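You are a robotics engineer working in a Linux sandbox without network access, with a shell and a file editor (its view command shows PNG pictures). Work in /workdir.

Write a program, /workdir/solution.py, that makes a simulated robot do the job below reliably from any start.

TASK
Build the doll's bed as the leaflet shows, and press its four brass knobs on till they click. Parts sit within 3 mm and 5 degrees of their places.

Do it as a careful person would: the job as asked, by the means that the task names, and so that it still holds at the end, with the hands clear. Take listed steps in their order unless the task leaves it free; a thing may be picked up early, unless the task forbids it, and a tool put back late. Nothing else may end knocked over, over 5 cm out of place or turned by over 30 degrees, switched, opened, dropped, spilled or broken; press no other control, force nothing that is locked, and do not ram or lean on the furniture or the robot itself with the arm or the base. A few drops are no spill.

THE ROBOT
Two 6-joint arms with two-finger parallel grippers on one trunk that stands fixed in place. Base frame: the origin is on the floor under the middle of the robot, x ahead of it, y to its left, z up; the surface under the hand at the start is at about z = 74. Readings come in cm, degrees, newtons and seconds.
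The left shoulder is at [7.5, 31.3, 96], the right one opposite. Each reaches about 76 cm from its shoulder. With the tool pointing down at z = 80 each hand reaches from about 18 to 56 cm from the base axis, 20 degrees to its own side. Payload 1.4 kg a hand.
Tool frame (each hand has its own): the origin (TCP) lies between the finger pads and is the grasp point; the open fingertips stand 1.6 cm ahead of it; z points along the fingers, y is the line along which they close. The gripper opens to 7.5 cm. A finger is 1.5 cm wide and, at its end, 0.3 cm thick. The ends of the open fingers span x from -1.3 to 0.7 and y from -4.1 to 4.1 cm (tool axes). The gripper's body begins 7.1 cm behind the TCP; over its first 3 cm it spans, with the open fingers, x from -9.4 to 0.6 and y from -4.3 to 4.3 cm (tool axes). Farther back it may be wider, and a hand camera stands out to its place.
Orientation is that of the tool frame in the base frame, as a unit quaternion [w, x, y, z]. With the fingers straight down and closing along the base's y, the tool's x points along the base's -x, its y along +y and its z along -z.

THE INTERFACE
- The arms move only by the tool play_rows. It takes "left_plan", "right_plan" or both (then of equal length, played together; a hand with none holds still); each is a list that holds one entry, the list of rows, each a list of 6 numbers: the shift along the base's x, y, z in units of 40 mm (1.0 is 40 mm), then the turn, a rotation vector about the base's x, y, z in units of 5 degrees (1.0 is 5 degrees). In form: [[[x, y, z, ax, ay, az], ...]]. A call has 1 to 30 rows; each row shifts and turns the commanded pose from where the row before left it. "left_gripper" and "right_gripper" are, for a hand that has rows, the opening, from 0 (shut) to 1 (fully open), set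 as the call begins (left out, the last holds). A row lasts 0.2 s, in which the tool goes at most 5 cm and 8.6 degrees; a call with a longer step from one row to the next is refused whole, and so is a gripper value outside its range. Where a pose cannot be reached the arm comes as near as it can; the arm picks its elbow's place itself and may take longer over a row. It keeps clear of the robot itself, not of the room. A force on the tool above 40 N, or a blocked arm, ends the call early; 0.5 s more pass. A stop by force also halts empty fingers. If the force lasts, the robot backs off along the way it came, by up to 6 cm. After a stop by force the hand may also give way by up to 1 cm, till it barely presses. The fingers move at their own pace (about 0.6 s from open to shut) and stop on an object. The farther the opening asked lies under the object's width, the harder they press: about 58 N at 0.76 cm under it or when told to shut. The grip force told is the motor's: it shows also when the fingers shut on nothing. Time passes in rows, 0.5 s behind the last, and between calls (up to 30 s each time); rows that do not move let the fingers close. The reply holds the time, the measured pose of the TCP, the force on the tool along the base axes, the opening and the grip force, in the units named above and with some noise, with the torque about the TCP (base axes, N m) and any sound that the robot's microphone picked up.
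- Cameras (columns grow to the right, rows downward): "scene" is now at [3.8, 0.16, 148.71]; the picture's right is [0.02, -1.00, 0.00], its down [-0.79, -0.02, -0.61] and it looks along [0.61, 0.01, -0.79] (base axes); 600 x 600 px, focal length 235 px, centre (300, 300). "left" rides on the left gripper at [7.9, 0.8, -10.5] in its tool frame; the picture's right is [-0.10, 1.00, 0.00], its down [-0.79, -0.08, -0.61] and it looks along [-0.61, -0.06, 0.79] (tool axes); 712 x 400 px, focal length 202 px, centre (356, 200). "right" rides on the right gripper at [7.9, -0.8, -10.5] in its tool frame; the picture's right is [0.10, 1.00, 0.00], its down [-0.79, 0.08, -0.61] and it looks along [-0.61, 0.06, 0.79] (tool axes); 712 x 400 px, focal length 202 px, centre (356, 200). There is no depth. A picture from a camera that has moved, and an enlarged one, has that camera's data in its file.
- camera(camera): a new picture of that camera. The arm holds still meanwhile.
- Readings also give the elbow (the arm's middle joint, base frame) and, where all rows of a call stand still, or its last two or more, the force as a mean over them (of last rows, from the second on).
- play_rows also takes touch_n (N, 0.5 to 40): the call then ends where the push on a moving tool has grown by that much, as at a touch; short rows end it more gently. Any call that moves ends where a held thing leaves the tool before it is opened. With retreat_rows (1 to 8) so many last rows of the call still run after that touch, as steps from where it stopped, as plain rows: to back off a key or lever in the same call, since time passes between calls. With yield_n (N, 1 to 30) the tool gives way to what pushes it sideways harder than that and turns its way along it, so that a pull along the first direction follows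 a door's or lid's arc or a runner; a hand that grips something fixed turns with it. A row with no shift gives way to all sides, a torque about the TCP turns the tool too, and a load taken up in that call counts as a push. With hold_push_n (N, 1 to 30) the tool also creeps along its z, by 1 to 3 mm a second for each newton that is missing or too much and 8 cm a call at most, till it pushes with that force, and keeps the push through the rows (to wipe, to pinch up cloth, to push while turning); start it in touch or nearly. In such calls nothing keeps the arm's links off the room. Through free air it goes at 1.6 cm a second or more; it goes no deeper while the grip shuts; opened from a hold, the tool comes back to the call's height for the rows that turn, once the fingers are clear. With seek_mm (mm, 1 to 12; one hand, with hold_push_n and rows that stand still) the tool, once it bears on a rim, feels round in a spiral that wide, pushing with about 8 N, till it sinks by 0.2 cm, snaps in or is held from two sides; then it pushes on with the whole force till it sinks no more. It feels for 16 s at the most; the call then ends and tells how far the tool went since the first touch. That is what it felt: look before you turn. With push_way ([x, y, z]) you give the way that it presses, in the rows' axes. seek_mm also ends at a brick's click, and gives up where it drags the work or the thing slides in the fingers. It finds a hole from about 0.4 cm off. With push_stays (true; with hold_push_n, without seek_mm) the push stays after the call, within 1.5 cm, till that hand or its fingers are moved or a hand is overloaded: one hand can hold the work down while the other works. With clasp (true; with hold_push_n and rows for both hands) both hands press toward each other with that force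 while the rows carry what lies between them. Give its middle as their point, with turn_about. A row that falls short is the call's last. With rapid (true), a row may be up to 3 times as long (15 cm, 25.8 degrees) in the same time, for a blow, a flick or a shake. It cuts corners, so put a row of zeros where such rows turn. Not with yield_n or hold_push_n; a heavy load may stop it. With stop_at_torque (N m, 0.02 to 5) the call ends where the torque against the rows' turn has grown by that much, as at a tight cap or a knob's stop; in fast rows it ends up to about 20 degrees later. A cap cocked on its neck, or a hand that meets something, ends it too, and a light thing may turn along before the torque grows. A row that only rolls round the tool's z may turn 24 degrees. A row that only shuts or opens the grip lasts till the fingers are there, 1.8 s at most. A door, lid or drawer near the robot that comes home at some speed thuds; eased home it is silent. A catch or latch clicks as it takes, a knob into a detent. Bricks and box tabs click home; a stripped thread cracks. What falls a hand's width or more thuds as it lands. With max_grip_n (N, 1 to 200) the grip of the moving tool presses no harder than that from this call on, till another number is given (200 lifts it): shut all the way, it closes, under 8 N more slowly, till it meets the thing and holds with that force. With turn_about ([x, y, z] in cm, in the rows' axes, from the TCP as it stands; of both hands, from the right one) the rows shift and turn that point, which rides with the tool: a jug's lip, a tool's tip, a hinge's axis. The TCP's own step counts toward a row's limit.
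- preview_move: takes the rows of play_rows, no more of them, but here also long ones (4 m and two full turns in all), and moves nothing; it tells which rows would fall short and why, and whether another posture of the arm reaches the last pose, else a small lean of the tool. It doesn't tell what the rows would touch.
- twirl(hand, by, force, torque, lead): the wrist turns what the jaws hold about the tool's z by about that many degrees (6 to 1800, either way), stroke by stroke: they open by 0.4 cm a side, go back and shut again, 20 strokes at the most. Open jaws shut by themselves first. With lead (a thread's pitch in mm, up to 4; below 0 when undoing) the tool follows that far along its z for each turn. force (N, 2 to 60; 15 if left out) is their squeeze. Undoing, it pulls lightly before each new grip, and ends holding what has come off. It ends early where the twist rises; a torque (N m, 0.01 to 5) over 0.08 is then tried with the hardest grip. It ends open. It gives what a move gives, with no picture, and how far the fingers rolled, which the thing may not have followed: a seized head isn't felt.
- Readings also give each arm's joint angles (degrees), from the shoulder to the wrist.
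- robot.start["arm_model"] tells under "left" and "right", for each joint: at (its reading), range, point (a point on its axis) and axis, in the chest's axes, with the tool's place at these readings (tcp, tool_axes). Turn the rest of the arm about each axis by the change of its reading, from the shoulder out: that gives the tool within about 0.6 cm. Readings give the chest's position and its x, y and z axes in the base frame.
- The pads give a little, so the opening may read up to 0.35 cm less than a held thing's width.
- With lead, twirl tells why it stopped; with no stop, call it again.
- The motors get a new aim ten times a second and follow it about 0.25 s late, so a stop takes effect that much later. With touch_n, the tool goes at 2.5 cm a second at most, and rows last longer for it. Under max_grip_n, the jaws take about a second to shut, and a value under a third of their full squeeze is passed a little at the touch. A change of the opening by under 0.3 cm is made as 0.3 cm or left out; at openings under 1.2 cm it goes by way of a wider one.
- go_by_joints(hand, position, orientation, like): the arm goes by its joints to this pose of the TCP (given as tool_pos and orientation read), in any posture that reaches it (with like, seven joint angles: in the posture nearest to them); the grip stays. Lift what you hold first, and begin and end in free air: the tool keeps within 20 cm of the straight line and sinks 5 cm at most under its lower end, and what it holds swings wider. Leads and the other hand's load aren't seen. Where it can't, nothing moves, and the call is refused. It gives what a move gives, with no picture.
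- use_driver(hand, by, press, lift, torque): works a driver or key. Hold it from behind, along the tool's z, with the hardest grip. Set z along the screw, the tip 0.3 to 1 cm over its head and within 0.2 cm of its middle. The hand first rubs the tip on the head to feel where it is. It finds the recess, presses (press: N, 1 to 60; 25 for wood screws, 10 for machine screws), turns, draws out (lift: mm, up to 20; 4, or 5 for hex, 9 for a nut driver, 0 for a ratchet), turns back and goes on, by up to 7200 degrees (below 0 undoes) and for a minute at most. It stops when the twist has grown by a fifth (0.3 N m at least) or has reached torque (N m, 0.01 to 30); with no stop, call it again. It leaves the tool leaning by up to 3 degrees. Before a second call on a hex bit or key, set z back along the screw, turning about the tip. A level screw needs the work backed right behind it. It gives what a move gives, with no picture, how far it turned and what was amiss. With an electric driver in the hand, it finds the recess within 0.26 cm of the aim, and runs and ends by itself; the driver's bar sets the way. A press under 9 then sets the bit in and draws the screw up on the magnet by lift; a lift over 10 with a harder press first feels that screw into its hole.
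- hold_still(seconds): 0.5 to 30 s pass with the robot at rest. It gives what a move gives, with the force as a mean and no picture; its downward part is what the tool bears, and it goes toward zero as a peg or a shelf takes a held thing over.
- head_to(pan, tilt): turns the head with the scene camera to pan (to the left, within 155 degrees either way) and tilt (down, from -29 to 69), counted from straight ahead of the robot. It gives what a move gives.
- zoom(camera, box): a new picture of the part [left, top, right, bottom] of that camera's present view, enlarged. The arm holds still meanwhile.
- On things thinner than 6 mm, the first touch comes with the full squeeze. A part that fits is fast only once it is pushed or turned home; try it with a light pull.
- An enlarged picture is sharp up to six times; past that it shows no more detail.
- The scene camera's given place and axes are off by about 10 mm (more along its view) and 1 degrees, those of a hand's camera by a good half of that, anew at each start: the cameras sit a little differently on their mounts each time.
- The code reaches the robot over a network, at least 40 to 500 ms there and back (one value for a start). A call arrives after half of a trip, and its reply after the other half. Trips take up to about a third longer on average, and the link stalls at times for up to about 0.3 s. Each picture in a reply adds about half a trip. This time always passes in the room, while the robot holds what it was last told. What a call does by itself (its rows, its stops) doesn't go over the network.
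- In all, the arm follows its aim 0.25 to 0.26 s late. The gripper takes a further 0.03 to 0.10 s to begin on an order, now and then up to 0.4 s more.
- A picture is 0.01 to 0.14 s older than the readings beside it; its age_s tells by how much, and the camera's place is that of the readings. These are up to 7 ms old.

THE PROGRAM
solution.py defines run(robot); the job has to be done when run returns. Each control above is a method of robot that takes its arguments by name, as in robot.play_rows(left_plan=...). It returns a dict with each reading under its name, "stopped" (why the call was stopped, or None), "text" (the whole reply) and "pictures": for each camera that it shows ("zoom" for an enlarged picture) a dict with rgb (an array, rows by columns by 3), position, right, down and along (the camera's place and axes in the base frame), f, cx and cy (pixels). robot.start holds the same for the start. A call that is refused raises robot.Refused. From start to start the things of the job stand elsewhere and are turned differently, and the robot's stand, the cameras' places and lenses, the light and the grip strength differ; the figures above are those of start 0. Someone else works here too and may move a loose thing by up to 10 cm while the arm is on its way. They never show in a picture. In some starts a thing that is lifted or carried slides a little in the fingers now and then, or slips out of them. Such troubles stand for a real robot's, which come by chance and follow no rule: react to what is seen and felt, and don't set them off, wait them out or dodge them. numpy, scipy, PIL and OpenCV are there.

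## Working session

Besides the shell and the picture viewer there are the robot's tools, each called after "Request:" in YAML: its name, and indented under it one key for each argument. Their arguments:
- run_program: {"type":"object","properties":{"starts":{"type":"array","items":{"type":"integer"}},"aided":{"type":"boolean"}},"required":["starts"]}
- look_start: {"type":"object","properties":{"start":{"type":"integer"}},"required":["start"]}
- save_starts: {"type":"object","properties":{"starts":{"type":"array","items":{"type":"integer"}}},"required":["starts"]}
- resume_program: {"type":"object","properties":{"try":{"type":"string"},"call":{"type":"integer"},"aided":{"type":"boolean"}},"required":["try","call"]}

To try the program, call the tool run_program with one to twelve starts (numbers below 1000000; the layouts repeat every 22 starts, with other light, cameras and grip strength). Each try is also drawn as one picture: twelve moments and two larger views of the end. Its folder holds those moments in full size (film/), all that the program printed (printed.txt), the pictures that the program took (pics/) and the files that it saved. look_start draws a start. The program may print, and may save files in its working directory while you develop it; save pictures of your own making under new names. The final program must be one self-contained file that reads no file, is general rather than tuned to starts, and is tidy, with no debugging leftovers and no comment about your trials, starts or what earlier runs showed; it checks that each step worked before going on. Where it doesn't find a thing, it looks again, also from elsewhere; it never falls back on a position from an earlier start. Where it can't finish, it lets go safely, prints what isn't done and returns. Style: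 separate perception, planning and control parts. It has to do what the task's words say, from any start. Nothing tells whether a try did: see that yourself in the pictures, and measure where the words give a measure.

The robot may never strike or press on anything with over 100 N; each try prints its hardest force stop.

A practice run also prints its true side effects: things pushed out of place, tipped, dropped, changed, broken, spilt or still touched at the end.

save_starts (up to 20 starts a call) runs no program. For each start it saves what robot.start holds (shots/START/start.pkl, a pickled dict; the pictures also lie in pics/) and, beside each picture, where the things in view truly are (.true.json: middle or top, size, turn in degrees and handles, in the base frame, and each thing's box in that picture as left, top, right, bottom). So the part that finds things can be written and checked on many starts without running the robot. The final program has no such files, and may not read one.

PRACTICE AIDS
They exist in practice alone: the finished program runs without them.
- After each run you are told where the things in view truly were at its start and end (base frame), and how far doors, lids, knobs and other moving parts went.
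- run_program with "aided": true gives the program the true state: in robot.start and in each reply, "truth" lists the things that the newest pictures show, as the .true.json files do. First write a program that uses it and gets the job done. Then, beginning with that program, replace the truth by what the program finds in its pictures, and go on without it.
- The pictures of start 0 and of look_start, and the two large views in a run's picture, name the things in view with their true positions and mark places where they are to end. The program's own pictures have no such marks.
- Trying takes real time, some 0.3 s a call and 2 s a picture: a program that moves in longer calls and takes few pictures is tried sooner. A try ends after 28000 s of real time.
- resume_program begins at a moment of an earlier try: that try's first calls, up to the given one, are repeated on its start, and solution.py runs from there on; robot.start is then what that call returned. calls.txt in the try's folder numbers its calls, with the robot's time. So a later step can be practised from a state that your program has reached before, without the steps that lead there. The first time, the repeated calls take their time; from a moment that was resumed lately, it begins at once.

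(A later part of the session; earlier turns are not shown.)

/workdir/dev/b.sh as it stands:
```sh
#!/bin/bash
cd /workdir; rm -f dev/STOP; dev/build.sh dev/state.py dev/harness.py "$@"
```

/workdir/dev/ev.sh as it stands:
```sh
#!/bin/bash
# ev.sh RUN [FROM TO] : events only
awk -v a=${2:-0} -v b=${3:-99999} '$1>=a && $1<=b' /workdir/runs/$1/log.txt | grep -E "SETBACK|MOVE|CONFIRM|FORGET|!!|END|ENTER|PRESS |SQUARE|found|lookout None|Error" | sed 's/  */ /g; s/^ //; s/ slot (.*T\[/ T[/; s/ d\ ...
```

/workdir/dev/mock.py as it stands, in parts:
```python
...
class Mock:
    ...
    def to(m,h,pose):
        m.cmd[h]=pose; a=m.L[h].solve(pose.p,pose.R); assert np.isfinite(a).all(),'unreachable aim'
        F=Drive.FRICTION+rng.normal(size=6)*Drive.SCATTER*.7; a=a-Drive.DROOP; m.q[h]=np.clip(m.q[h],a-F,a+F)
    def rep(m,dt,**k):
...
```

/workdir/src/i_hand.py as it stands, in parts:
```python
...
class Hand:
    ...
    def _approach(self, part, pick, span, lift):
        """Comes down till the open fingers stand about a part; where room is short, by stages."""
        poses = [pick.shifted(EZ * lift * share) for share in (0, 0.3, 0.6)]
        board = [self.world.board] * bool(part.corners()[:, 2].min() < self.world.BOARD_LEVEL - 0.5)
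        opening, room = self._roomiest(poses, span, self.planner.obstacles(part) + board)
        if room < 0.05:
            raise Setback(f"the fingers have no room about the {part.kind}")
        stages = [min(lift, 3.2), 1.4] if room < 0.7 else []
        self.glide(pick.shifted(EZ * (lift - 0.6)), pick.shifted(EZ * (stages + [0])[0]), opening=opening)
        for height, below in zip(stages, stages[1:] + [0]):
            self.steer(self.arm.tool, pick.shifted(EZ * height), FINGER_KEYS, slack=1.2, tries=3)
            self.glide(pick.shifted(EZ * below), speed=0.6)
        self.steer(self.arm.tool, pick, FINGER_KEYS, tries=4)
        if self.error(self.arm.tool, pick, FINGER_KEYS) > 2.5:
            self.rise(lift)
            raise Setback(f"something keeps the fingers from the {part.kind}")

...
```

```bash
cd /workdir && sed -i 's/        self.steer(self.arm.tool, pick, FINGER_KEYS, tries=4)/        self.steer(self.arm.tool, pick, FINGER_KEYS, tries=6)/' src/i_hand.py && sed -i 's/F=Drive.FRICTION+rng/F=Drive.FRICTION+Drive.FRICTION_BY_LOAD*np.abs(np.r_[0,m.L[h].levers(m.q[h]),0])+rng/' dev/mock.py && dev/b.sh && python dev/mock.py 10 2>&1 | tail -3; grep -c SETBACK /tmp/mock/log.txt
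```

```text
2886 solution.py
undone [] calls 831 pics 447 real 22 cpu 24
0
```

Request:
run_program:
  starts: [22,24,25,4,7,8,31,10,11,5,13,19]
  aided: true

```text
start 22: the program ran to its end; ended at 1009 s after 906 calls; force stops 0; side effects: none; picture: runs/014_start22/film.png
truly, at the start (base frame, cm): short bed end middle [53.3, -15.5, 81.5], turned 13.0 degrees; side rail middle [47.5, 20.5, 76.4], turned 0.0 degrees; side rail middle [47.5, 25.2, 76.4], turned 0.0 degrees; bed slat middle [36.5, 39.1, 75.6], turned -90.0 degrees; bed slat middle [39.7, 36.0, 75.6], turned -90.0 degrees; bed slat middle [45.3, 42.6, 75.6], turned -89.0 degrees; bed slat middle [57.4, 34.8, 75.6], turned -9.0 degrees; bed slat middle [59.9, 45.9, 75.0], turned -176.0 degrees; tall heart panel middle [48.5, -36.0, 81.0], turned -90.0 degrees; short heart panel middle [48.5, -31.0, 78.5], turned -90.0 degrees; bed knob middle [45.7, -14.6, 76.0], turned -1.0 degrees; bed knob middle [34.6, -20.9, 76.0], turned 122.0 degrees; bed knob middle [37.4, -5.6, 76.0], turned -112.0 degrees; bed knob middle [44.5, -46.8, 75.4], turned -81.0 degrees; panel holder middle [48.5, -33.5, 76.3], turned -90.0 degrees; green felt board middle [49.0, 0.0, 74.4], turned -90.0 degrees
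truly, at the end (base frame, cm): short bed end middle [41.1, -16.8, 81.5], turned 90.0 degrees; side rail middle [35.2, -3.3, 80.9], turned -90.0 degrees; side rail middle [46.9, -3.2, 80.9], turned 90.0 degrees; bed slat middle [41.0, 1.5, 82.0], turned -179.0 degrees; bed slat middle [41.0, -8.1, 82.0], turned -179.0 degrees; bed slat middle [41.1, -12.9, 82.0], turned -180.0 degrees; bed slat middle [41.0, 6.3, 82.0], turned 1.0 degrees; bed slat middle [41.6, 31.6, 75.9], turned 30.0 degrees; tall heart panel middle [48.5, -36.0, 81.0], turned -90.0 degrees; short heart panel middle [48.5, -31.0, 78.5], turned -90.0 degrees; bed knob middle [36.1, -41.4, 76.0], turned -43.0 degrees; bed knob middle [34.1, -35.5, 76.0], turned -28.0 degrees; bed knob middle [32.9, -26.1, 76.0], turned 165.0 degrees; bed knob middle [44.5, -46.8, 75.4], turned -82.0 degrees
undone ["the slat 3 isn't in", "the tall panel isn't in"] calls 906 pics 453 real 4152 cpu 128

start 24: the program ran to its end; ended at 1328 s after 926 calls; force stops 0; side effects: none; picture: runs/014_start24/film.png
truly, at the start (base frame, cm): short bed end middle [60.2, -22.0, 81.5], turned 5.0 degrees; side rail middle [52.5, 15.5, 76.4], turned 0.0 degrees; side rail middle [52.5, 20.2, 76.4], turned 0.0 degrees; bed slat middle [39.5, 31.0, 75.6], turned -90.0 degrees; bed slat middle [48.2, 40.8, 74.7], turned 176.0 degrees; bed slat middle [49.9, 31.0, 75.6], turned -90.0 degrees; bed slat middle [55.1, 31.0, 75.6], turned -90.0 degrees; bed slat middle [68.2, 34.7, 75.6], turned -23.0 degrees; tall heart panel middle [53.5, -41.0, 81.0], turned -90.0 degrees; short heart panel middle [53.5, -36.0, 78.5], turned -90.0 degrees; bed knob middle [41.0, 9.0, 76.0], turned 104.0 degrees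; bed knob middle [39.9, -16.2, 76.0], turned 84.0 degrees; bed knob middle [50.9, -3.3, 76.0], turned -44.0 degrees; bed knob middle [37.9, -12.0, 76.0], turned -18.0 degrees; panel holder middle [53.5, -38.5, 76.3], turned -90.0 degrees
truly, at the end (base frame, cm): short bed end middle [45.8, -22.1, 81.5], turned 89.0 degrees; side rail middle [40.1, -8.5, 80.9], turned -90.0 degrees; side rail middle [51.8, -8.6, 80.9], turned 89.0 degrees; bed slat middle [46.1, 1.0, 82.0], turned 180.0 degrees; bed slat middle [46.0, -3.8, 82.0], turned 180.0 degrees; bed slat middle [49.9, 31.0, 75.6], turned -90.0 degrees; bed slat middle [45.8, -18.2, 82.0], turned 179.0 degrees; bed slat middle [45.8, -13.4, 82.0], turned -1.0 degrees; tall heart panel middle [53.5, -41.0, 81.0], turned -90.0 degrees; short heart panel middle [53.5, -36.0, 78.5], turned -90.0 degrees; bed knob middle [38.8, -46.9, 76.0], turned -159.0 degrees; bed knob middle [38.6, -33.0, 76.0], turned -98.0 degrees; bed knob middle [43.4, -31.8, 76.0], turned -94.0 degrees; bed knob middle [38.8, -40.8, 76.0], turned -36.0 degrees
undone ["the slat 3 isn't in", "the tall panel isn't in"] calls 926 pics 471 real 4806 cpu 132

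start 25: the program ran to its end; ended at 643 s after 523 calls; force stops 0; side effects: none; picture: runs/014_start25/film.png
truly, at the start (base frame, cm): short bed end middle [56.2, -9.0, 81.5], turned 179.0 degrees; side rail middle [52.5, 25.5, 76.4], turned 0.0 degrees; side rail middle [52.5, 30.2, 76.4], turned 0.0 degrees; bed slat middle [36.9, 46.6, 75.6], turned -91.0 degrees; bed slat middle [44.8, 8.6, 75.6], turned -78.0 degrees; bed slat middle [56.2, 10.3, 75.6], turned 153.0 degrees; bed slat middle [58.0, 40.7, 75.6], turned 76.0 degrees; bed slat middle [68.1, 40.3, 75.6], turned -50.0 degrees; tall heart panel middle [53.5, -31.0, 81.0], turned -90.0 degrees; short heart panel middle [53.5, -26.0, 78.5], turned -90.0 degrees; bed knob middle [45.0, -11.4, 76.0], turned 76.0 degrees; bed knob middle [38.3, -8.5, 76.0], turned -92.0 degrees; bed knob middle [40.8, -33.7, 76.0], turned -62.0 degrees; bed knob middle [49.8, -36.2, 76.0], turned -149.0 degrees; tall bed end middle [61.0, 18.5, 83.5], turned -90.0 degrees; green felt board middle [54.0, 5.0, 74.4], turned -90.0 degrees
truly, at the end (base frame, cm): short bed end middle [46.2, -14.9, 81.5], turned -89.0 degrees; side rail middle [40.3, -1.5, 80.9], turned -90.0 degrees; side rail middle [52.0, -1.4, 80.9], turned 90.0 degrees; bed slat middle [46.1, 3.4, 82.0], turned -179.0 degrees; bed slat middle [48.7, 42.8, 75.6], turned 58.0 degrees; bed slat middle [46.0, 8.2, 82.0], turned -180.0 degrees; bed slat middle [46.1, -11.0, 82.0], turned 0.0 degrees; bed slat middle [46.2, -6.2, 82.0], turned 0.0 degrees; tall heart panel middle [53.5, -31.0, 81.0], turned -90.0 degrees; short heart panel middle [53.5, -26.0, 78.5], turned -90.0 degrees; bed knob middle [42.4, -21.3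, 76.0], turned -7.0 degrees; bed knob middle [38.2, -26.1, 76.0], turned 27.0 degrees; bed knob middle [40.9, -33.6, 76.0], turned 28.0 degrees; bed knob middle [49.9, -36.3, 76.0], turned -59.0 degrees
undone ["the slat 3 isn't in", "the tall panel isn't in"] calls 523 pics 275 real 1982 cpu 85

start 4: the program ran to its end; ended at 1009 s after 1049 calls; force stops 0; side effects: bed rail is still touched; picture: runs/014_start4/film.png
truly, at the start (base frame, cm): short bed end middle [39.7, -21.5, 81.5], turned 15.0 degrees; side rail middle [47.5, 10.5, 76.4], turned 0.0 degrees; side rail middle [47.5, 15.2, 76.4], turned 0.0 degrees; bed slat middle [36.4, 32.2, 75.6], turned 82.0 degrees; bed slat middle [36.6, 2.2, 75.6], turned -140.0 degrees; bed slat middle [42.0, 30.9, 75.6], turned -96.0 degrees; bed slat middle [63.1, 25.9, 75.6], turned -128.0 degrees; bed slat middle [55.3, 26.0, 75.6], turned -90.0 degrees; tall heart panel middle [48.5, -46.0, 81.0], turned -90.0 degrees; short heart panel middle [48.5, -41.0, 78.5], turned -90.0 degrees; bed knob middle [33.6, -50.8, 76.0], turned -90.0 degrees; bed knob middle [37.7, -55.9, 75.1], turned 76.0 degrees; bed knob middle [28.8, -17.1, 75.1], turned 173.0 degrees; bed knob middle [31.6, -27.8, 76.0], turned -25.0 degrees; green felt board middle [49.0, -10.0, 74.4], turned -90.0 degrees; tall bed end middle [56.0, 3.5, 83.5], turned -90.0 degrees
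truly, at the end (base frame, cm): short bed end middle [42.4, -23.6, 81.5], turned 87.0 degrees; side rail middle [48.1, -10.4, 80.9], turned 90.0 degrees; side rail middle [36.7, -9.7, 86.0], turned -89.0 degrees; bed slat middle [36.4, 32.2, 75.6], turned 82.0 degrees; bed slat middle [37.5, -38.9, 75.6], turned -141.0 degrees; bed slat middle [42.0, 30.9, 75.6], turned -96.0 degrees; bed slat middle [63.1, 25.9, 75.6], turned -128.0 degrees; bed slat middle [55.3, 26.0, 75.6], turned -90.0 degrees; tall heart panel middle [48.5, -46.0, 81.0], turned -90.0 degrees; short heart panel middle [48.5, -41.0, 78.5], turned -90.0 degrees; bed knob middle [33.3, -50.8, 76.0], turned -180.0 degrees; bed knob middle [33.2, -31.5, 76.0], turned 131.0 degrees; tall bed end middle [42.2, 3.1, 83.5], turned -90.0 degrees; green felt board middle [49.0, -10.0, 74.4], turned -90.0 degrees; panel holder middle [48.5, -43.5, 76.3], turned -90.0 degrees
undone ["the near rail isn't in", "the slat 5 isn't in"] calls 1049 pics 552 real 5021 cpu 154

start 7: the program ran to its end; ended at 1775 s after 1508 calls; force stops 0; side effects: bed knob on the floor; picture: runs/014_start7/film.png
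truly, at the start (base frame, cm): short bed end middle [50.0, -21.5, 81.5], turned -90.0 degrees; side rail middle [51.3, -3.8, 76.4], turned -131.0 degrees; side rail middle [51.7, 24.9, 76.4], turned 7.0 degrees; bed slat middle [34.2, 4.9, 75.6], turned 63.0 degrees; bed slat middle [63.2, 37.8, 75.6], turned 93.0 degrees; bed slat middle [35.7, 39.3, 75.6], turned 64.0 degrees; bed slat middle [42.7, 19.5, 75.6], turned -177.0 degrees; bed slat middle [55.3, 36.0, 75.6], turned -90.0 degrees; tall heart panel middle [48.5, -36.0, 81.0], turned -90.0 degrees; short heart panel middle [48.5, -31.0, 78.5], turned -90.0 degrees; bed knob middle [29.4, -20.3, 75.1], turned 12.0 degrees; bed knob middle [29.0, -43.0, 75.1], turned 137.0 degrees; bed knob middle [37.0, -14.5, 76.0], turned -150.0 degrees; bed knob middle [50.8, -47.7, 75.1], turned -106.0 degrees; tall bed end middle [56.0, 13.5, 83.5], turned -90.0 degrees; panel holder middle [48.5, -33.5, 76.3], turned -90.0 degrees
truly, at the end (base frame, cm): short bed end middle [42.0, -20.1, 81.5], turned -88.0 degrees; side rail middle [47.4, -6.4, 80.9], turned -88.0 degrees; side rail middle [35.8, -6.9, 80.9], turned 92.0 degrees; bed slat middle [41.2, 3.0, 82.0], turned -178.0 degrees; bed slat middle [41.6, -6.6, 82.0], turned 2.0 degrees; bed slat middle [41.7, -11.4, 82.0], turned 2.0 degrees; bed slat middle [41.9, -16.2, 82.0], turned -178.0 degrees; bed slat middle [41.4, -1.8, 82.0], turned -178.0 degrees; tall heart panel middle [41.2, 6.9, 87.9], turned -88.0 degrees; short heart panel middle [42.0, -20.1, 85.4], turned -87.0 degrees; bed knob middle [49.6, 7.2, 92.8], turned 176.0 degrees; bed knob middle [11.5, -22.9, 1.1], turned -134.0 degrees; bed knob middle [50.5, -19.8, 88.8], turned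 -129.0 degrees; bed knob middle [32.6, 6.5, 92.8], turned 21.0 degrees
undone ["the near knob of the short end isn't in"] calls 1508 pics 794 real 6647 cpu 232

start 8: the program ran to its end; ended at 1319 s after 1129 calls; force stops 0; side effects: none; picture: runs/014_start8/film.png
truly, at the start (base frame, cm): short bed end middle [49.0, -35.7, 81.5], turned -164.0 degrees; side rail middle [47.5, -16.9, 76.4], turned -15.0 degrees; side rail middle [47.5, 5.2, 76.4], turned 0.0 degrees; bed slat middle [32.2, 25.8, 75.4], turned -118.0 degrees; bed slat middle [37.2, -3.5, 75.6], turned -161.0 degrees; bed slat middle [44.6, 17.5, 75.6], turned 95.0 degrees; bed slat middle [53.6, 17.6, 75.6], turned 75.0 degrees; bed slat middle [61.0, 16.6, 75.6], turned 98.0 degrees; tall heart panel middle [48.5, -56.0, 81.0], turned -90.0 degrees; short heart panel middle [48.5, -51.0, 78.5], turned -90.0 degrees; bed knob middle [29.3, -21.5, 75.1], turned 100.0 degrees; bed knob middle [38.9, -34.2, 76.0], turned 47.0 degrees; bed knob middle [35.7, -27.4, 76.0], turned 23.0 degrees; green felt board middle [49.0, -20.0, 74.4], turned -90.0 degrees; tall bed end middle [56.0, -6.5, 83.5], turned -90.0 degrees; panel holder middle [48.5, -53.5, 76.3], turned -90.0 degrees
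truly, at the end (base frame, cm): short bed end middle [41.6, -30.9, 81.5], turned -90.0 degrees; side rail middle [47.4, -17.3, 80.9], turned 90.0 degrees; side rail middle [35.8, -17.4, 80.9], turned 90.0 degrees; bed slat middle [41.5, -22.2, 82.0], turned -180.0 degrees; bed slat middle [41.6, -26.9, 82.0], turned -180.0 degrees; bed slat middle [41.6, -12.5, 82.0], turned -180.0 degrees; bed slat middle [41.5, -7.7, 82.0], turned 0.0 degrees; bed slat middle [41.6, -17.3, 82.0], turned -179.0 degrees; tall heart panel middle [41.5, -3.9, 87.9], turned -90.0 degrees; short heart panel middle [41.7, -30.8, 85.4], turned -90.0 degrees; bed knob middle [50.0, -3.8, 92.8], turned 130.0 degrees; bed knob middle [33.0, -3.9, 92.8], turned 138.0 degrees; bed knob middle [50.1, -30.8, 88.8], turned 179.0 degrees; bed knob middle [33.1, -30.9, 88.8], turned -162.0 degrees
undone [] calls 1129 pics 568 real 4673 cpu 171

start 31: the program ran to its end; ended at 2007 s after 1095 calls; force stops 0; side effects: none; picture: runs/014_start31/film.png
truly, at the start (base frame, cm): short bed end middle [50.6, -16.2, 81.5], turned -105.0 degrees; side rail middle [52.5, 25.5, 76.4], turned 0.0 degrees; side rail middle [52.5, 30.2, 76.4], turned 0.0 degrees; bed slat middle [39.5, 41.0, 75.6], turned -90.0 degrees; bed slat middle [44.7, 41.0, 75.6], turned -90.0 degrees; bed slat middle [42.8, 16.0, 75.6], turned 174.0 degrees; bed slat middle [55.1, 41.0, 75.6], turned -90.0 degrees; bed slat middle [65.5, 48.4, 75.6], turned 44.0 degrees; tall heart panel middle [53.5, -31.0, 81.0], turned -90.0 degrees; short heart panel middle [53.5, -26.0, 78.5], turned -90.0 degrees; bed knob middle [53.8, -1.1, 76.0], turned 159.0 degrees; bed knob middle [40.0, 8.3, 76.0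], turned -7.0 degrees; bed knob middle [42.1, -29.1, 76.0], turned -62.0 degrees; bed knob middle [48.6, -40.8, 75.1], turned -115.0 degrees; panel holder middle [53.5, -28.5, 76.3], turned -90.0 degrees
truly, at the end (base frame, cm): short bed end middle [45.5, -14.0, 81.5], turned -91.0 degrees; side rail middle [39.8, -0.4, 80.9], turned -91.0 degrees; side rail middle [51.5, -0.6, 80.9], turned 89.0 degrees; bed slat middle [45.7, 9.1, 82.0], turned 179.0 degrees; bed slat middle [45.5, -10.1, 82.0], turned 179.0 degrees; bed slat middle [45.6, -5.3, 82.0], turned 179.0 degrees; bed slat middle [45.7, 4.3, 82.0], turned 179.0 degrees; bed slat middle [45.7, -0.5, 82.0], turned -1.0 degrees; tall heart panel middle [45.8, 12.9, 87.9], turned -91.0 degrees; short heart panel middle [45.5, -14.0, 85.4], turned -91.0 degrees; bed knob middle [38.3, -26.5, 76.0], turned 155.0 degrees; bed knob middle [54.3, 12.8, 92.8], turned -162.0 degrees; bed knob middle [54.0, -14.1, 88.8], turned -134.0 degrees; bed knob middle [48.6, -40.8, 75.1], turned -115.0 degrees
undone ["the tall end isn't in", "the short end isn't in"] calls 1095 pics 580 real 7442 cpu 970

start 10: the program ran to its end; ended at 1176 s after 730 calls; force stops 0; side effects: none; picture: runs/014_start10/film.png
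truly, at the start (base frame, cm): short bed end middle [43.7, -10.5, 81.5], turned 112.0 degrees; side rail middle [47.5, 10.5, 76.4], turned 0.0 degrees; side rail middle [54.8, 16.1, 76.4], turned -3.0 degrees; bed slat middle [29.1, 34.1, 75.0], turned 82.0 degrees; bed slat middle [39.7, 26.0, 75.6], turned -90.0 degrees; bed slat middle [62.4, 31.3, 75.6], turned -102.0 degrees; bed slat middle [50.1, 26.0, 75.6], turned -90.0 degrees; bed slat middle [45.8, 27.2, 75.6], turned -93.0 degrees; tall heart panel middle [48.5, -46.0, 81.0], turned -90.0 degrees; short heart panel middle [48.5, -41.0, 78.5], turned -90.0 degrees; bed knob middle [29.7, -34.4, 75.3], turned -137.0 degrees; bed knob middle [61.8, -27.6, 76.0], turned 177.0 degrees; bed knob middle [29.6, -7.1, 75.1], turned -101.0 degrees; bed knob middle [29.7, -15.6, 75.1], turned 115.0 degrees; green felt board middle [49.0, -10.0, 74.4], turned -90.0 degrees; tall bed end middle [56.0, 3.5, 83.5], turned -90.0 degrees
truly, at the end (base frame, cm): short bed end middle [40.7, -25.5, 81.5], turned 90.0 degrees; side rail middle [46.7, -12.0, 80.9], turned 89.0 degrees; side rail middle [35.1, -11.9, 80.9], turned 89.0 degrees; bed slat middle [40.7, 14.4, 75.9], turned -178.0 degrees; bed slat middle [41.0, -2.3, 82.0], turned 0.0 degrees; bed slat middle [62.4, 31.3, 75.6], turned -102.0 degrees; bed slat middle [40.8, -21.5, 82.0], turned -1.0 degrees; bed slat middle [40.9, -7.1, 82.0], turned 0.0 degrees; tall heart panel middle [48.5, -46.0, 81.0], turned -90.0 degrees; short heart panel middle [48.5, -41.0, 78.5], turned -90.0 degrees; bed knob middle [33.5, -46.0, 76.0], turned 143.0 degrees; bed knob middle [34.0, -51.5, 76.0], turned -160.0 degrees; bed knob middle [33.2, -36.0, 76.0],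 turned -12.0 degrees; bed knob middle [39.7, -52.2, 76.0], turned -59.0 degrees
undone ["the slat 2 isn't in", "the slat 3 isn't in"] calls 730 pics 360 real 3535 cpu 109

start 11: the program ran to its end; ended at 1825 s after 1526 calls; force stops 0; side effects: none; picture: runs/014_start11/film.png
truly, at the start (base frame, cm): short bed end middle [59.9, -5.2, 81.5], turned -80.0 degrees; side rail middle [47.5, 30.5, 76.4], turned 0.0 degrees; side rail middle [47.5, 35.2, 76.4], turned 0.0 degrees; bed slat middle [43.5, 52.3, 75.6], turned -88.0 degrees; bed slat middle [39.0, 47.3, 75.6], turned -86.0 degrees; bed slat middle [61.3, 47.5, 75.6], turned 102.0 degrees; bed slat middle [50.1, 46.0, 75.6], turned -90.0 degrees; bed slat middle [55.3, 46.0, 75.6], turned -90.0 degrees; tall heart panel middle [48.5, -26.0, 81.0], turned -90.0 degrees; short heart panel middle [48.5, -21.0, 78.5], turned -90.0 degrees; bed knob middle [29.2, 17.8, 75.1], turned -14.0 degrees; bed knob middle [34.5, 17.7, 76.0], turned -130.0 degrees; bed knob middle [41.5, -6.0, 76.0], turned 134.0 degrees; bed knob middle [31.8, 0.7, 76.0], turned -51.0 degrees; panel holder middle [48.5, -23.5, 76.3], turned -90.0 degrees; green felt board middle [49.0, 10.0, 74.4], turned -90.0 degrees
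truly, at the end (base frame, cm): short bed end middle [41.6, -12.9, 81.5], turned -90.0 degrees; side rail middle [47.5, 0.6, 80.9], turned -90.0 degrees; side rail middle [35.9, 0.6, 80.9], turned -90.0 degrees; bed slat middle [41.7, 5.4, 82.0], turned 180.0 degrees; bed slat middle [41.6, -4.2, 82.0], turned 180.0 degrees; bed slat middle [41.6, 0.6, 82.0], turned 0.0 degrees; bed slat middle [41.7, 10.2, 82.0], turned 180.0 degrees; bed slat middle [41.6, -8.9, 82.0], turned 180.0 degrees; tall heart panel middle [41.7, 14.1, 87.9], turned -90.0 degrees; short heart panel middle [41.6, -12.9, 85.4], turned -90.0 degrees; bed knob middle [33.3, 14.2, 92.8], turned -130.0 degrees; bed knob middle [50.1, -12.9, 88.8], turned 135.0 degrees; bed knob middle [33.1, -12.9, 88.8], turned 142.0 degrees; bed knob middle [50.3, 14.0, 92.8], turned -142.0 degrees
undone [] calls 1526 pics 770 real 7172 cpu 201

start 5: the program ran to its end; ended at 2400 s after 2643 calls; force stops 0; side effects: none; picture: runs/014_start5/film.png
truly, at the start (base frame, cm): short bed end middle [48.9, 0.0, 81.5], turned 10.0 degrees; side rail middle [49.6, 34.5, 76.4], turned -177.0 degrees; side rail middle [47.5, 40.2, 76.4], turned 0.0 degrees; bed slat middle [34.3, 56.3, 75.6], turned 89.0 degrees; bed slat middle [39.7, 51.0, 75.6], turned -90.0 degrees; bed slat middle [34.5, 24.4, 75.6], turned 100.0 degrees; bed slat middle [50.1, 51.0, 75.6], turned -90.0 degrees; tall heart panel middle [48.5, -21.0, 81.0], turned -90.0 degrees; short heart panel middle [48.5, -16.0, 78.5], turned -90.0 degrees; bed knob middle [41.2, 1.1, 76.0], turned 51.0 degrees; bed knob middle [58.7, -0.7, 76.0], turned -164.0 degrees; bed knob middle [34.8, 9.1, 76.0], turned -169.0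 degrees; bed knob middle [43.3, -31.1, 75.1], turned -12.0 degrees; panel holder middle [48.5, -18.5, 76.3], turned -90.0 degrees; tall bed end middle [56.0, 28.5, 83.5], turned -90.0 degrees; green felt board middle [49.0, 15.0, 74.4], turned -90.0 degrees
truly, at the end (base frame, cm): short bed end middle [45.3, -7.6, 81.5], turned 92.0 degrees; side rail middle [50.8, 6.1, 80.9], turned 91.0 degrees; side rail middle [39.2, 5.7, 80.9], turned -89.0 degrees; bed slat middle [44.8, 10.7, 82.0], turned 2.0 degrees; bed slat middle [44.7, 15.5, 82.0], turned -178.0 degrees; bed slat middle [45.2, 1.1, 82.0], turned -178.0 degrees; bed slat middle [45.2, -3.7, 82.0], turned -178.0 degrees; bed slat middle [61.9, 57.9, 75.6], turned 60.0 degrees; tall heart panel middle [48.5, -21.0, 81.0], turned -90.0 degrees; short heart panel middle [48.5, -16.0, 78.5], turned -90.0 degrees; bed knob middle [32.3, 45.5, 76.0], turned 129.0 degrees; bed knob middle [33.2, -16.8, 76.0], turned -175.0 degrees; bed knob middle [34.1, -22.7, 76.0], turned -176.0 degrees; bed knob middle [43.3, -31.1, 75.1], turned -12.0 degrees; tall bed end middle [44.7, 19.3, 83.5], turned -88.0 degrees; green felt board middle [49.0, 15.0, 74.4], turned -90.0 degrees
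stopped calls 2643 pics 1347 real 10601 cpu 293

start 13: the program ran to its end; ended at 1262 s after 891 calls; force stops 0; side effects: none; picture: runs/014_start13/film.png
truly, at the start (base frame, cm): short bed end middle [51.2, -20.1, 81.5], turned 78.0 degrees; side rail middle [47.5, 10.5, 76.4], turned 0.0 degrees; side rail middle [47.5, 15.2, 76.4], turned 0.0 degrees; bed slat middle [39.1, 23.6, 75.6], turned -132.0 degrees; bed slat middle [49.5, 31.7, 75.6], turned -78.0 degrees; bed slat middle [31.7, 1.7, 75.6], turned 72.0 degrees; bed slat middle [56.9, 19.9, 75.6], turned 172.0 degrees; bed slat middle [60.1, 32.5, 75.6], turned -94.0 degrees; tall heart panel middle [48.5, -46.0, 81.0], turned -90.0 degrees; short heart panel middle [48.5, -41.0, 78.5], turned -90.0 degrees; bed knob middle [31.2, -11.1, 76.0], turned 21.0 degrees; bed knob middle [53.7, -52.0, 76.0], turned 86.0 degrees; bed knob middle [38.4, -22.5, 76.0], turned -120.0 degrees; bed knob middle [42.8, -12.2, 76.0], turned -151.0 degrees; panel holder middle [48.5, -43.5, 76.3], turned -90.0 degrees; tall bed end middle [56.0, 3.5, 83.5], turned -90.0 degrees
truly, at the end (base frame, cm): short bed end middle [41.9, -28.5, 81.5], turned 90.0 degrees; side rail middle [47.6, -14.9, 80.9], turned 90.0 degrees; side rail middle [36.0, -15.0, 80.9], turned 91.0 degrees; bed slat middle [41.7, -5.3, 82.0], turned -179.0 degrees; bed slat middle [41.8, -19.8, 82.0], turned 0.0 degrees; bed slat middle [41.8, -10.2, 82.0], turned 0.0 degrees; bed slat middle [41.9, -24.6, 82.0], turned 0.0 degrees; bed slat middle [41.8, -15.0, 82.0], turned -179.0 degrees; tall heart panel middle [41.7, -1.5, 87.9], turned -89.0 degrees; short heart panel middle [42.0, -28.5, 85.4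], turned -90.0 degrees; bed knob middle [50.2, -1.4, 92.8], turned 144.0 degrees; bed knob middle [54.0, -52.0, 76.0], turned -3.0 degrees; bed knob middle [38.5, -36.5, 76.0], turned 84.0 degrees; bed knob middle [38.3, -51.3, 76.0], turned -142.0 degrees
undone ["the far knob of the short end isn't in", "the near knob of the tall end isn't in"] calls 891 pics 467 real 4085 cpu 145

start 19: the program ran to its end; ended at 1817 s after 1996 calls; force stops 0; side effects: none; picture: runs/014_start19/film.png
truly, at the start (base frame, cm): short bed end middle [58.6, -12.7, 81.5], turned -47.0 degrees; side rail middle [52.5, 25.5, 76.4], turned 0.0 degrees; side rail middle [69.8, 30.2, 76.4], turned -6.0 degrees; bed slat middle [35.3, 44.5, 75.4], turned -82.0 degrees; bed slat middle [44.7, 41.0, 75.6], turned -90.0 degrees; bed slat middle [48.7, 47.5, 75.6], turned 91.0 degrees; bed slat middle [55.1, 41.0, 75.6], turned -90.0 degrees; bed slat middle [67.4, 36.3, 75.6], turned 171.0 degrees; tall heart panel middle [53.5, -31.0, 81.0], turned -90.0 degrees; short heart panel middle [53.5, -26.0, 78.5], turned -90.0 degrees; bed knob middle [37.9, -2.5, 76.0], turned -101.0 degrees; bed knob middle [42.0, -16.6, 76.0], turned -120.0 degrees; bed knob middle [45.9, -1.4, 76.0], turned 41.0 degrees; bed knob middle [47.2, -40.7, 75.1], turned -94.0 degrees; panel holder middle [53.5, -28.5, 76.3], turned -90.0 degrees; tall bed end middle [61.0, 18.5, 83.5], turned -90.0 degrees
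truly, at the end (base frame, cm): short bed end middle [48.7, -14.0, 81.5], turned -86.0 degrees; side rail middle [53.6, -0.2, 80.9], turned 94.0 degrees; side rail middle [48.6, 25.8, 76.4], turned -3.0 degrees; bed slat middle [34.7, 44.4, 75.1], turned -88.0 degrees; bed slat middle [44.7, 41.0, 75.6], turned -90.0 degrees; bed slat middle [48.7, 47.5, 75.6], turned 91.0 degrees; bed slat middle [55.1, 41.0, 75.6], turned -90.0 degrees; bed slat middle [67.4, 36.3, 75.6], turned 171.0 degrees; tall heart panel middle [53.5, -31.0, 81.0], turned -90.0 degrees; short heart panel middle [53.5, -26.0, 78.5], turned -90.0 degrees; bed knob middle [38.0, -35.4, 76.0], turned -27.0 degrees; bed knob middle [37.8, -26.6, 76.0], turned -173.0 degrees; bed knob middle [42.1, -21.5, 76.0], turned -27.0 degrees; bed knob middle [47.2, -40.7, 75.1], turned -94.0 degrees
undone ["the near rail isn't in", "the slat 5 isn't in"] calls 1996 pics 1034 real 8476 cpu 254
```

```bash
cd /workdir; for s in 22 24 25 10; do echo "=== $s"; bash dev/ev.sh 014_start$s 0 99999 110 | grep -v -E "CONFIRM True" | sed 's/MOVE //' | tail -32; done
```

```text
=== 22
8 found ['tall end(56.1,14.1 y0.7)', 'short end(53.7,-14.9 y103.5)', 'tall panel(49.1,-35.4,75.5 y0.7)', 'shor
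17 knob (35.1,-20.6,76.0 y39.4 t90.5) -> park (34.4,-35.4,76.0 y171.2 t90.0) right cost 4.0 lean 1
30 knob (37.7,-4.8,76.0 y158.8 t90.1) -> park (33.6,-26.0,76.0 y-173.8 t90.0) right cost 4.3 lean 1
44 knob (45.9,-14.0,76.0 y-90.7 t87.7) -> park (36.1,-41.3,76.0 y-4.1 t90.0) right cost 5.7 lean 28
55 tall end (56.3,14.3 y-0.3) -> tall end (41.5,10.5 y0.6) left cost 1.8 lean 30
85 short end (53.8,-15.0 y103.5) -> short end (41.8,-16.4 y-178.9) right cost 1.8 lean 15
136 rail (47.4,25.7 y0.6) -> park (43.3,-2.0 y-8.3) left cost 3.9 lean 15
147 rail (43.3,-2.0 y-8.3) -> far rail (47.5,-3.2,79.3 y91.1) right cost 1.2 lean 0
269 rail (47.6,20.9 y0.2) -> near rail (35.8,-3.1,79.3 y-88.4) left cost 1.7 lean 0
354 SQUARE short end right 0.2
400 slat (57.0,35.1 y171.0) -> slat 5 (41.2,6.7,81.1 y1.0) left cost 1.0 lean 15
437 slat (45.1,43.3,74.7 y91.9 t0.4) -> slat 1 (41.4,-12.4,81.1 y0.9) left cost 2.0 lean 42
476 slat (36.4,39.8,74.7 y89.6 t0.1) -> slat 4 (41.3,2.0,81.1 y0.7) left cost 1.6 lean 15
518 slat (39.6,35.9 y89.2) -> slat 2 (41.4,-7.5,81.1 y0.9) left cost 0.9 lean 30
FFFFFF 781 SETBACK the slat 2 doesn't go in
793 FORGET slat (52.1,35.3 y-17.7)
793 found ['slat(47.2,35.9 y162.4)']
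793 slat (47.2,35.9 y162.4) -> slat 2 (41.3,-7.6,81.2 y1.0) left cost 1.1 lean 30
838 slat (57.3,45.0,75.0 y12.0 t90.0) -> park (41.6,32.8,76.1 y30.1 t37.0) left cost 7.6 lean 30
842 SETBACK the slat lies otherwise than thought
847 slat (56.3,45.2,73.2 y0.8 t17.7) -> park (38.9,33.2 y99.1) left cost 10.8 rough True lean 36
867 slat (38.9,33.2 y-80.9) -> slat 3 (41.3,-2.8,81.1 y0.9) left cost 0.5 lean 15
870 SETBACK the slat lies otherwise than thought
875 slat (39.1,35.0,75.9 y-81.0 t90.0) -> park (38.2,32.8,76.1 y0.9 t37.0) left cost 4.0 lean 15
885 slat (38.2,32.3 y0.9) -> slat 3 (41.6,-2.9,81.1 y0.8) left cost 0.6 lean 15
887 SETBACK the slat lies otherwise than thought
892 slat (37.6,31.5,75.9 y1.1 t90.0) -> park (41.1,33.6,76.1 y30.1 t37.0) left cost 3.8 lean 15
903 slat (41.3,33.2 y30.1) -> slat 3 (41.4,-2.9,81.1 y0.1) left cost 0.5 lean 15
905 SETBACK the slat lies otherwise than thought
906 END undone ["the slat 3 isn't in", "the tall panel isn't in"]
=== 24
8 found ['tall end(60.3,8.4 y179.8)', 'short end(59.4,-22.1 y94.9)', 'tall panel(52.5,-41.0,75.5 y179.8)', 'sh
17 knob (36.6,-12.1,76.0 y-112.6 t87.2) -> park (37.2,-41.3,76.0 y9.0 t90.0) right cost 3.3 lean 12
30 knob (39.1,-16.6,76.0 y-7.3 t85.6) -> park (37.1,-32.1,76.0 y-52.8 t90.0) right cost 3.5 lean 11
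41 knob (40.3,8.7,76.0 y11.9 t89.1) -> park (37.5,-46.3,76.0 y-113.9 t90.0) right cost 5.2 lean 14
54 knob (49.9,-3.2,76.0 y-133.3 t87.6) -> park (41.8,-31.5,76.0 y-50.7 t90.0) right cost 6.2 lean 13
65 tall end (60.4,8.5 y-0.8) -> tall end (45.6,4.9 y-0.3) left cost 2.1 lean 30
92 short end (59.4,-22.1 y95.0) -> short end (45.4,-22.1 y-0.1) right cost 2.1 lean 30
128 rail (51.7,20.0 y179.4) -> park (47.2,-7.5 y-8.3) left cost 4.8 lean 30
139 rail (47.2,-7.5 y-8.3) -> far rail (51.2,-8.5,79.3 y89.9) right cost 1.4 lean 15
241 SQUARE short end right 0.2
270 rail (51.7,15.3 y-0.3) -> near rail (39.5,-8.5,79.3 y-90.5) left cost 3.6 lean 30
538 SQUARE short end right -0.5
581 SQUARE short end right -0.4
627 slat (38.8,30.8 y89.3) -> slat 5 (45.3,1.0,81.1 y-0.7) left cost 0.8 lean 30
712 slat (54.5,30.8 y89.4) -> park (42.2,13.1 y14.3) left cost 5.3 lean 15
727 slat (42.2,13.1 y-165.7) -> slat 1 (45.0,-18.2,81.1 y-0.8) right cost 1.4 lean 30
786 slat (47.5,40.7,74.0 y-4.6) -> slat 4 (45.3,-3.8,81.1 y-0.8) left cost 2.8 lean 15
824 slat (67.6,34.6,74.7 y155.7 t1.4) -> slat 2 (45.1,-13.4,81.1 y-0.7) left cost 3.4 lean 42
T 868 CONFIRM False slat 2 (45.2,-13.1,81.5 y-0.2 t11.9) T[46.0, -13.3, 82.4] y1.0 t12
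868 SETBACK the slat 2 isn't in its place
874 slat (45.2,-13.1,81.5 y0.2 t11.9) -> slat 2 (45.1,-13.4,81.1 y-0.7) right cost 0.3 lean 12
912 SETBACK no slat was within reach
918 SETBACK no slat was within reach
922 SETBACK no slat was within reach
926 SETBACK no slat was within reach
926 END undone ["the slat 3 isn't in", "the tall panel isn't in"]
=== 25
8 found ['tall end(60.3,17.6 y-0.3)', 'short end(55.3,-9.9 y89.0)', 'tall panel(52.5,-31.9,75.5 y-0.3)', 'shor
17 slat (43.9,7.9 y101.5) -> park (47.9,42.2 y58.1) left cost 3.9 lean 15
29 slat (55.4,9.4 y152.6) -> park (41.9,40.5 y57.8) left cost 5.7 lean 30
39 knob (37.3,-8.9,76.0 y177.8 t92.4) -> park (36.9,-26.6,76.0 y44.8 t90.0) right cost 3.6 lean 17
54 knob (44.2,-12.5,76.0 y-14.3 t89.1) -> park (41.1,-22.7,76.0 y19.7 t90.0) right cost 4.9 lean 1
67 tall end (60.2,17.6 y-0.6) -> tall end (45.6,11.1 y-0.3) left cost 1.8 lean 30
94 short end (55.4,-10.0 y89.0) -> short end (45.3,-15.9 y-0.1) right cost 2.9 lean 45
127 rail (51.9,29.4 y-0.4) -> park (47.1,-2.4 y-4.3) left cost 5.0 lean 15
139 rail (47.1,-2.4 y-4.3) -> far rail (51.1,-2.6,79.3 y89.9) right cost 2.1 lean 30
224 rail (51.8,24.3 y-1.4) -> near rail (39.6,-2.2,79.3 y-90.0) left cost 2.3 lean 30
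312 slat (41.4,39.5 y54.1) -> slat 5 (45.3,7.1,81.1 y-0.1) left cost 0.7 lean 30
349 slat (57.3,39.3 y74.4) -> slat 1 (45.3,-11.9,81.1 y0.3) left cost 2.8 lean 42
412 slat (36.4,45.8,74.7 y90.0 t0.4) -> slat 4 (45.2,2.4,81.1 y-0.1) left cost 1.1 lean 15
453 slat (67.6,39.4,74.7 y128.5 t0.5) -> slat 2 (45.4,-7.1,81.1 y0.1) left cost 7.6 rough True lean 42
493 SQUARE short end right 0.3
510 SETBACK no slat was within reach
515 SETBACK no slat was within reach
519 SETBACK no slat was within reach
523 SETBACK no slat was within reach
523 END undone ["the slat 3 isn't in", "the tall panel isn't in"]
=== 10
117 found ['knob(30.1,-9.0,75.1 y81.5 t89.1)']
117 knob (62.4,-26.7,76.0 y159.5 t93.4) -> park (37.7,-36.3,76.0 y173.2 t90.0) right cost 9.1 lean 20
120 SETBACK the knob lies otherwise than thought
125 knob (30.1,-9.0,75.1 y80.7 t88.7) -> park (33.6,-35.9,76.0 y-173.8 t90.0) right cost 4.4 lean 14
139 knob (62.3,-26.7,76.0 y178.9 t90.9) -> park (34.1,-50.7,76.0 y-113.9 t90.0) right cost 8.7 lean 16
154 short end (44.6,-24.8 y7.6) -> short end (41.9,-24.8 y0.1) right cost 1.0 lean 0
189 rail (47.9,11.0 y0.1) -> far rail (47.6,-11.3,79.3 y90.1) right cost 2.0 lean 30
283 SQUARE short end right 0.4
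306 rail (55.4,16.8,74.7 y176.4 t0.3) -> near rail (35.8,-11.4,79.3 y-90.0) left cost 3.1 lean 30
321 SETBACK a pose is out of reach
341 rail (45.3,11.9,74.8 y-1.3 t0.1) -> near rail (35.8,-11.4,79.3 y90.0) right cost 1.7 lean 30
443 SQUARE short end right 0.6
465 slat (40.2,26.4 y89.0) -> slat 5 (41.5,-1.7,81.1 y-0.2) left cost 0.8 lean 30
552 slat (50.4,26.2 y90.2) -> park (39.8,13.4 y3.3) left cost 3.7 lean 15
564 slat (39.8,13.4 y-176.7) -> slat 1 (41.4,-21.0,81.1 y-0.1) right cost 1.0 lean 30
602 slat (46.3,27.8,74.8 y86.3 t0.4) -> slat 4 (41.5,-6.6,81.1 y-0.1) left cost 1.5 lean 30
644 slat (30.4,34.4,75.0 y81.8 t90.0) -> park (36.9,17.3,76.1 y-139.1 t37.0) left cost 5.3 lean 0
661 slat (37.2,16.9 y-139.1) -> slat 2 (41.5,-16.2,81.1 y-0.1) right cost 1.1 lean 30
665 found ['slat(40.5,16.6,75.9 y38.5 t90.0)']
665 SETBACK the slat isn't where it was
671 FORGET slat (40.7,16.6,75.9 y38.7 t90.0)
671 found ['slat(44.0,16.5,75.9 y38.1 t90.0)']
671 slat (44.0,16.5,75.9 y38.1 t90.0) -> park (41.0,16.3,76.1 y1.5 t37.0) left cost 5.2 lean 15
682 slat (41.0,15.8 y1.5) -> slat 2 (41.5,-16.4,81.1 y-0.3) right cost 1.6 lean 42
686 SETBACK the slat lies otherwise than thought
692 slat (40.9,16.0,75.9 y2.2 t90.0) -> park (41.0,16.3,76.1 y1.5 t37.0) left cost 4.9 lean 15
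704 slat (41.0,15.8 y1.5) -> slat 2 (41.5,-16.4,81.1 y-0.2) right cost 1.6 lean 42
708 SETBACK the slat lies otherwise than thought
714 slat (41.1,15.8,75.9 y1.8 t90.0) -> park (41.0,16.3,76.1 y1.5 t37.0) left cost 4.9 lean 15
724 slat (41.0,15.8 y1.5) -> slat 2 (41.5,-16.4,81.1 y-0.2) right cost 1.6 lean 42
728 SETBACK the slat lies otherwise than thought
730 END undone ["the slat 2 isn't in", "the slat 3 isn't in"]
```

```bash
cd /workdir && for s in 4 7 31 ; do echo "=== $s"; bash dev/ev.sh 014_start$s 0 99999 105 | grep -v -E "^[0-9]+ CONFIRM True" | sed 's/MOVE //; s/CONFIRM True.*/ok/' | tail -30; done
```

```text
=== 4
8 found ['tall end(56.6,3.3 y-179.7)', 'short end(40.4,-21.7 y105.5)', 'tall panel(49.3,-46.1,75.5 y-179.
17 slat (37.2,2.1,74.7 y40.2 t1.0) -> park (38.2,-39.2 y39.1) right cost 5.5 lean 30
28 knob (32.0,-27.9,75.9 y-108.6 t87.0) -> park (33.8,-32.5,76.0 y151.0 t90.0) right cost 8.1 rough 
41 tall end (56.6,3.5 y0.1) -> tall end (42.0,1.3 y0.3) left cost 2.1 lean 30
69 short end (40.5,-21.8 y105.4) -> short end (42.1,-25.6 y0.4) right cost 1.1 lean 0
101 rail (48.0,10.2 y180.0) -> far rail (47.8,-12.1,79.3 y90.5) right cost 2.0 lean 30
TTTTTT 287 ok
288 SQUARE short end right 0.3
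310 knob (29.4,-17.0,75.1 y174.7 t88.5) -> park (39.1,-51.4,76.0 y-123.5 t90.0) right cost 8.7 lean 
325 rail (48.0,14.8 y0.0) -> near rail (36.2,-12.1,79.3 y-89.6) left cost 2.6 lean 30
TTTT 418 CONFIRM False near rail (36.1,-12.1,80.0 y-89.6 t2.8) T[35.5, -12.0, 81.6] y-90.0 t3
418 SETBACK the near rail isn't in its place
424 rail (36.1,-12.1,80.0 y-89.6 t2.8) -> near rail (36.2,-12.1,79.3 y90.4) right cost 0.4 lean 3
TTTFTTFFFFTTFFFF 1048 SETBACK the near rail doesn't go in
1048 SETBACK no way is clear
1048 SETBACK no way is clear
1049 SETBACK no way is clear
1049 END undone ["the near rail isn't in", "the slat 5 isn't in"]
=== 7
T 948 ok
948 slat (63.8,38.2,74.8 y91.6 t2.8) -> slat 3 (42.3,-6.3,81.2 y1.6) left cost 6.0 rough True lean 4
T 988 ok
988 tall panel (48.3,-35.4,75.5 y179.1) -> tall panel (41.9,7.1,82.3 y1.6) right cost 1.1 lean 42
T 1035 ok
1036 SQUARE short end right -0.4
1079 SQUARE short end right -0.3
1121 SQUARE short end right -0.2
1165 short panel (48.3,-30.5,75.5 y0.5) -> short panel (42.9,-19.9,82.3 y2.4) right cost 0.2 lean 15
T 1226 ok
1226 knob (34.4,-35.1,76.0 y-24.2 t72.0) -> far knob of the tall end (50.5,7.4,93.1 y32.3) right cos
1230 SETBACK the knob lies otherwise than thought
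1235 knob (34.2,-36.1,76.0 y-31.4 t87.3) -> far knob of the tall end (50.5,7.3,93.1 y32.4) right cos
T 1271 ok
1272 PRESS (50.5,7.3,93.2 y2.3 t3.2) left lean 22
1286 !! play_rows None heard: snap
1293 knob (38.3,-40.6,76.0 y35.7 t90.4) -> far knob of the short end (51.5,-19.5,89.1 y32.6) right c
T 1334 ok
1335 PRESS (51.4,-19.5,89.2 y2.5 t0.4) right lean 10
1349 !! play_rows None heard: snap
1356 knob (52.0,-47.6,75.1 y75.3 t89.9) -> park (35.7,-37.3,76.0 y-102.2 t90.0) right cost 4.0 lean 
1367 knob (35.7,-37.3,76.0 y59.4 t90.0) -> near knob of the tall end (33.5,6.8,93.1 y47.3) right cos
T 1402 ok
1403 PRESS (33.4,6.5,93.2 y2.4 t1.6) left lean 9
1418 !! play_rows None heard: snap
1441 SETBACK no knob was within reach
1463 SETBACK no knob was within reach
1485 SETBACK no knob was within reach
1507 SETBACK no knob was within reach
1508 END undone ["the near knob of the short end isn't in"]
=== 31
T 665 ok
666 SQUARE short end right -0.2
709 short panel (54.1,-25.8,75.5 y0.5) -> short panel (47.2,-11.7,82.3 y-0.5) right cost 0.6 lean 15
T 773 ok
773 knob (38.2,-36.1,76.0 y-105.6 t79.0) -> park (38.5,-35.6,76.0 y16.1 t90.0) right cost 5.7 lean 1
777 SETBACK the knob lies otherwise than thought
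782 knob (38.9,-36.5,76.0 y-159.7 t90.0) -> park (38.5,-35.6,76.0 y16.1 t90.0) right cost 6.2 lean 1
794 knob (38.5,-35.6,76.0 y-28.9 t90.0) -> far knob of the tall end (56.1,15.1,93.1 y29.5) right cos
T 837 ok
838 PRESS (56.0,15.2,93.2 y-0.4 t1.3) left lean 28
850 !! play_rows stopped in row 2 (left hand): the arm was blocked (hand on something outside); the comma
857 PRESS (56.1,15.1,93.1 y2.8 t0.5) left lean 27
869 !! play_rows None heard: snap
876 knob (42.4,-28.7,76.0 y-151.2 t87.4) -> park (38.5,-35.6,76.0 y16.1 t90.0) right cost 3.6 lean 4
889 knob (38.5,-35.6,76.0 y-28.9 t90.0) -> far knob of the short end (55.8,-11.8,89.1 y29.1) right c
T 926 ok
927 PRESS (55.7,-12.0,89.1 y-1.0 t1.6) right lean 21
941 !! play_rows None heard: snap
947 SQUARE short panel right 0.2
992 CONFIRM False short panel (46.5,-11.8,83.0 y-1.3 t3.8) T[46.5, -11.9, 85.4] y-91.0 t0
992 short panel (46.5,-11.8,83.0 y-1.3 t3.8) -> short panel (47.3,-11.8,82.3 y-1.4) right cost 0.7 l
1009 SETBACK the short panel or its joint isn't where it should show
1017 SETBACK the short panel stuck in its joint
1023 FORGET tall end (47.0,18.0 y-3.4)
1023 FORGET short end (46.4,-9.5 y-1.9)
1034 SETBACK no tall end was within reach
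1054 SETBACK no tall end was within reach
1074 SETBACK no tall end was within reach
1094 SETBACK no tall end was within reach
1095 END undone ["the tall end isn't in", "the short end isn't in"]
```

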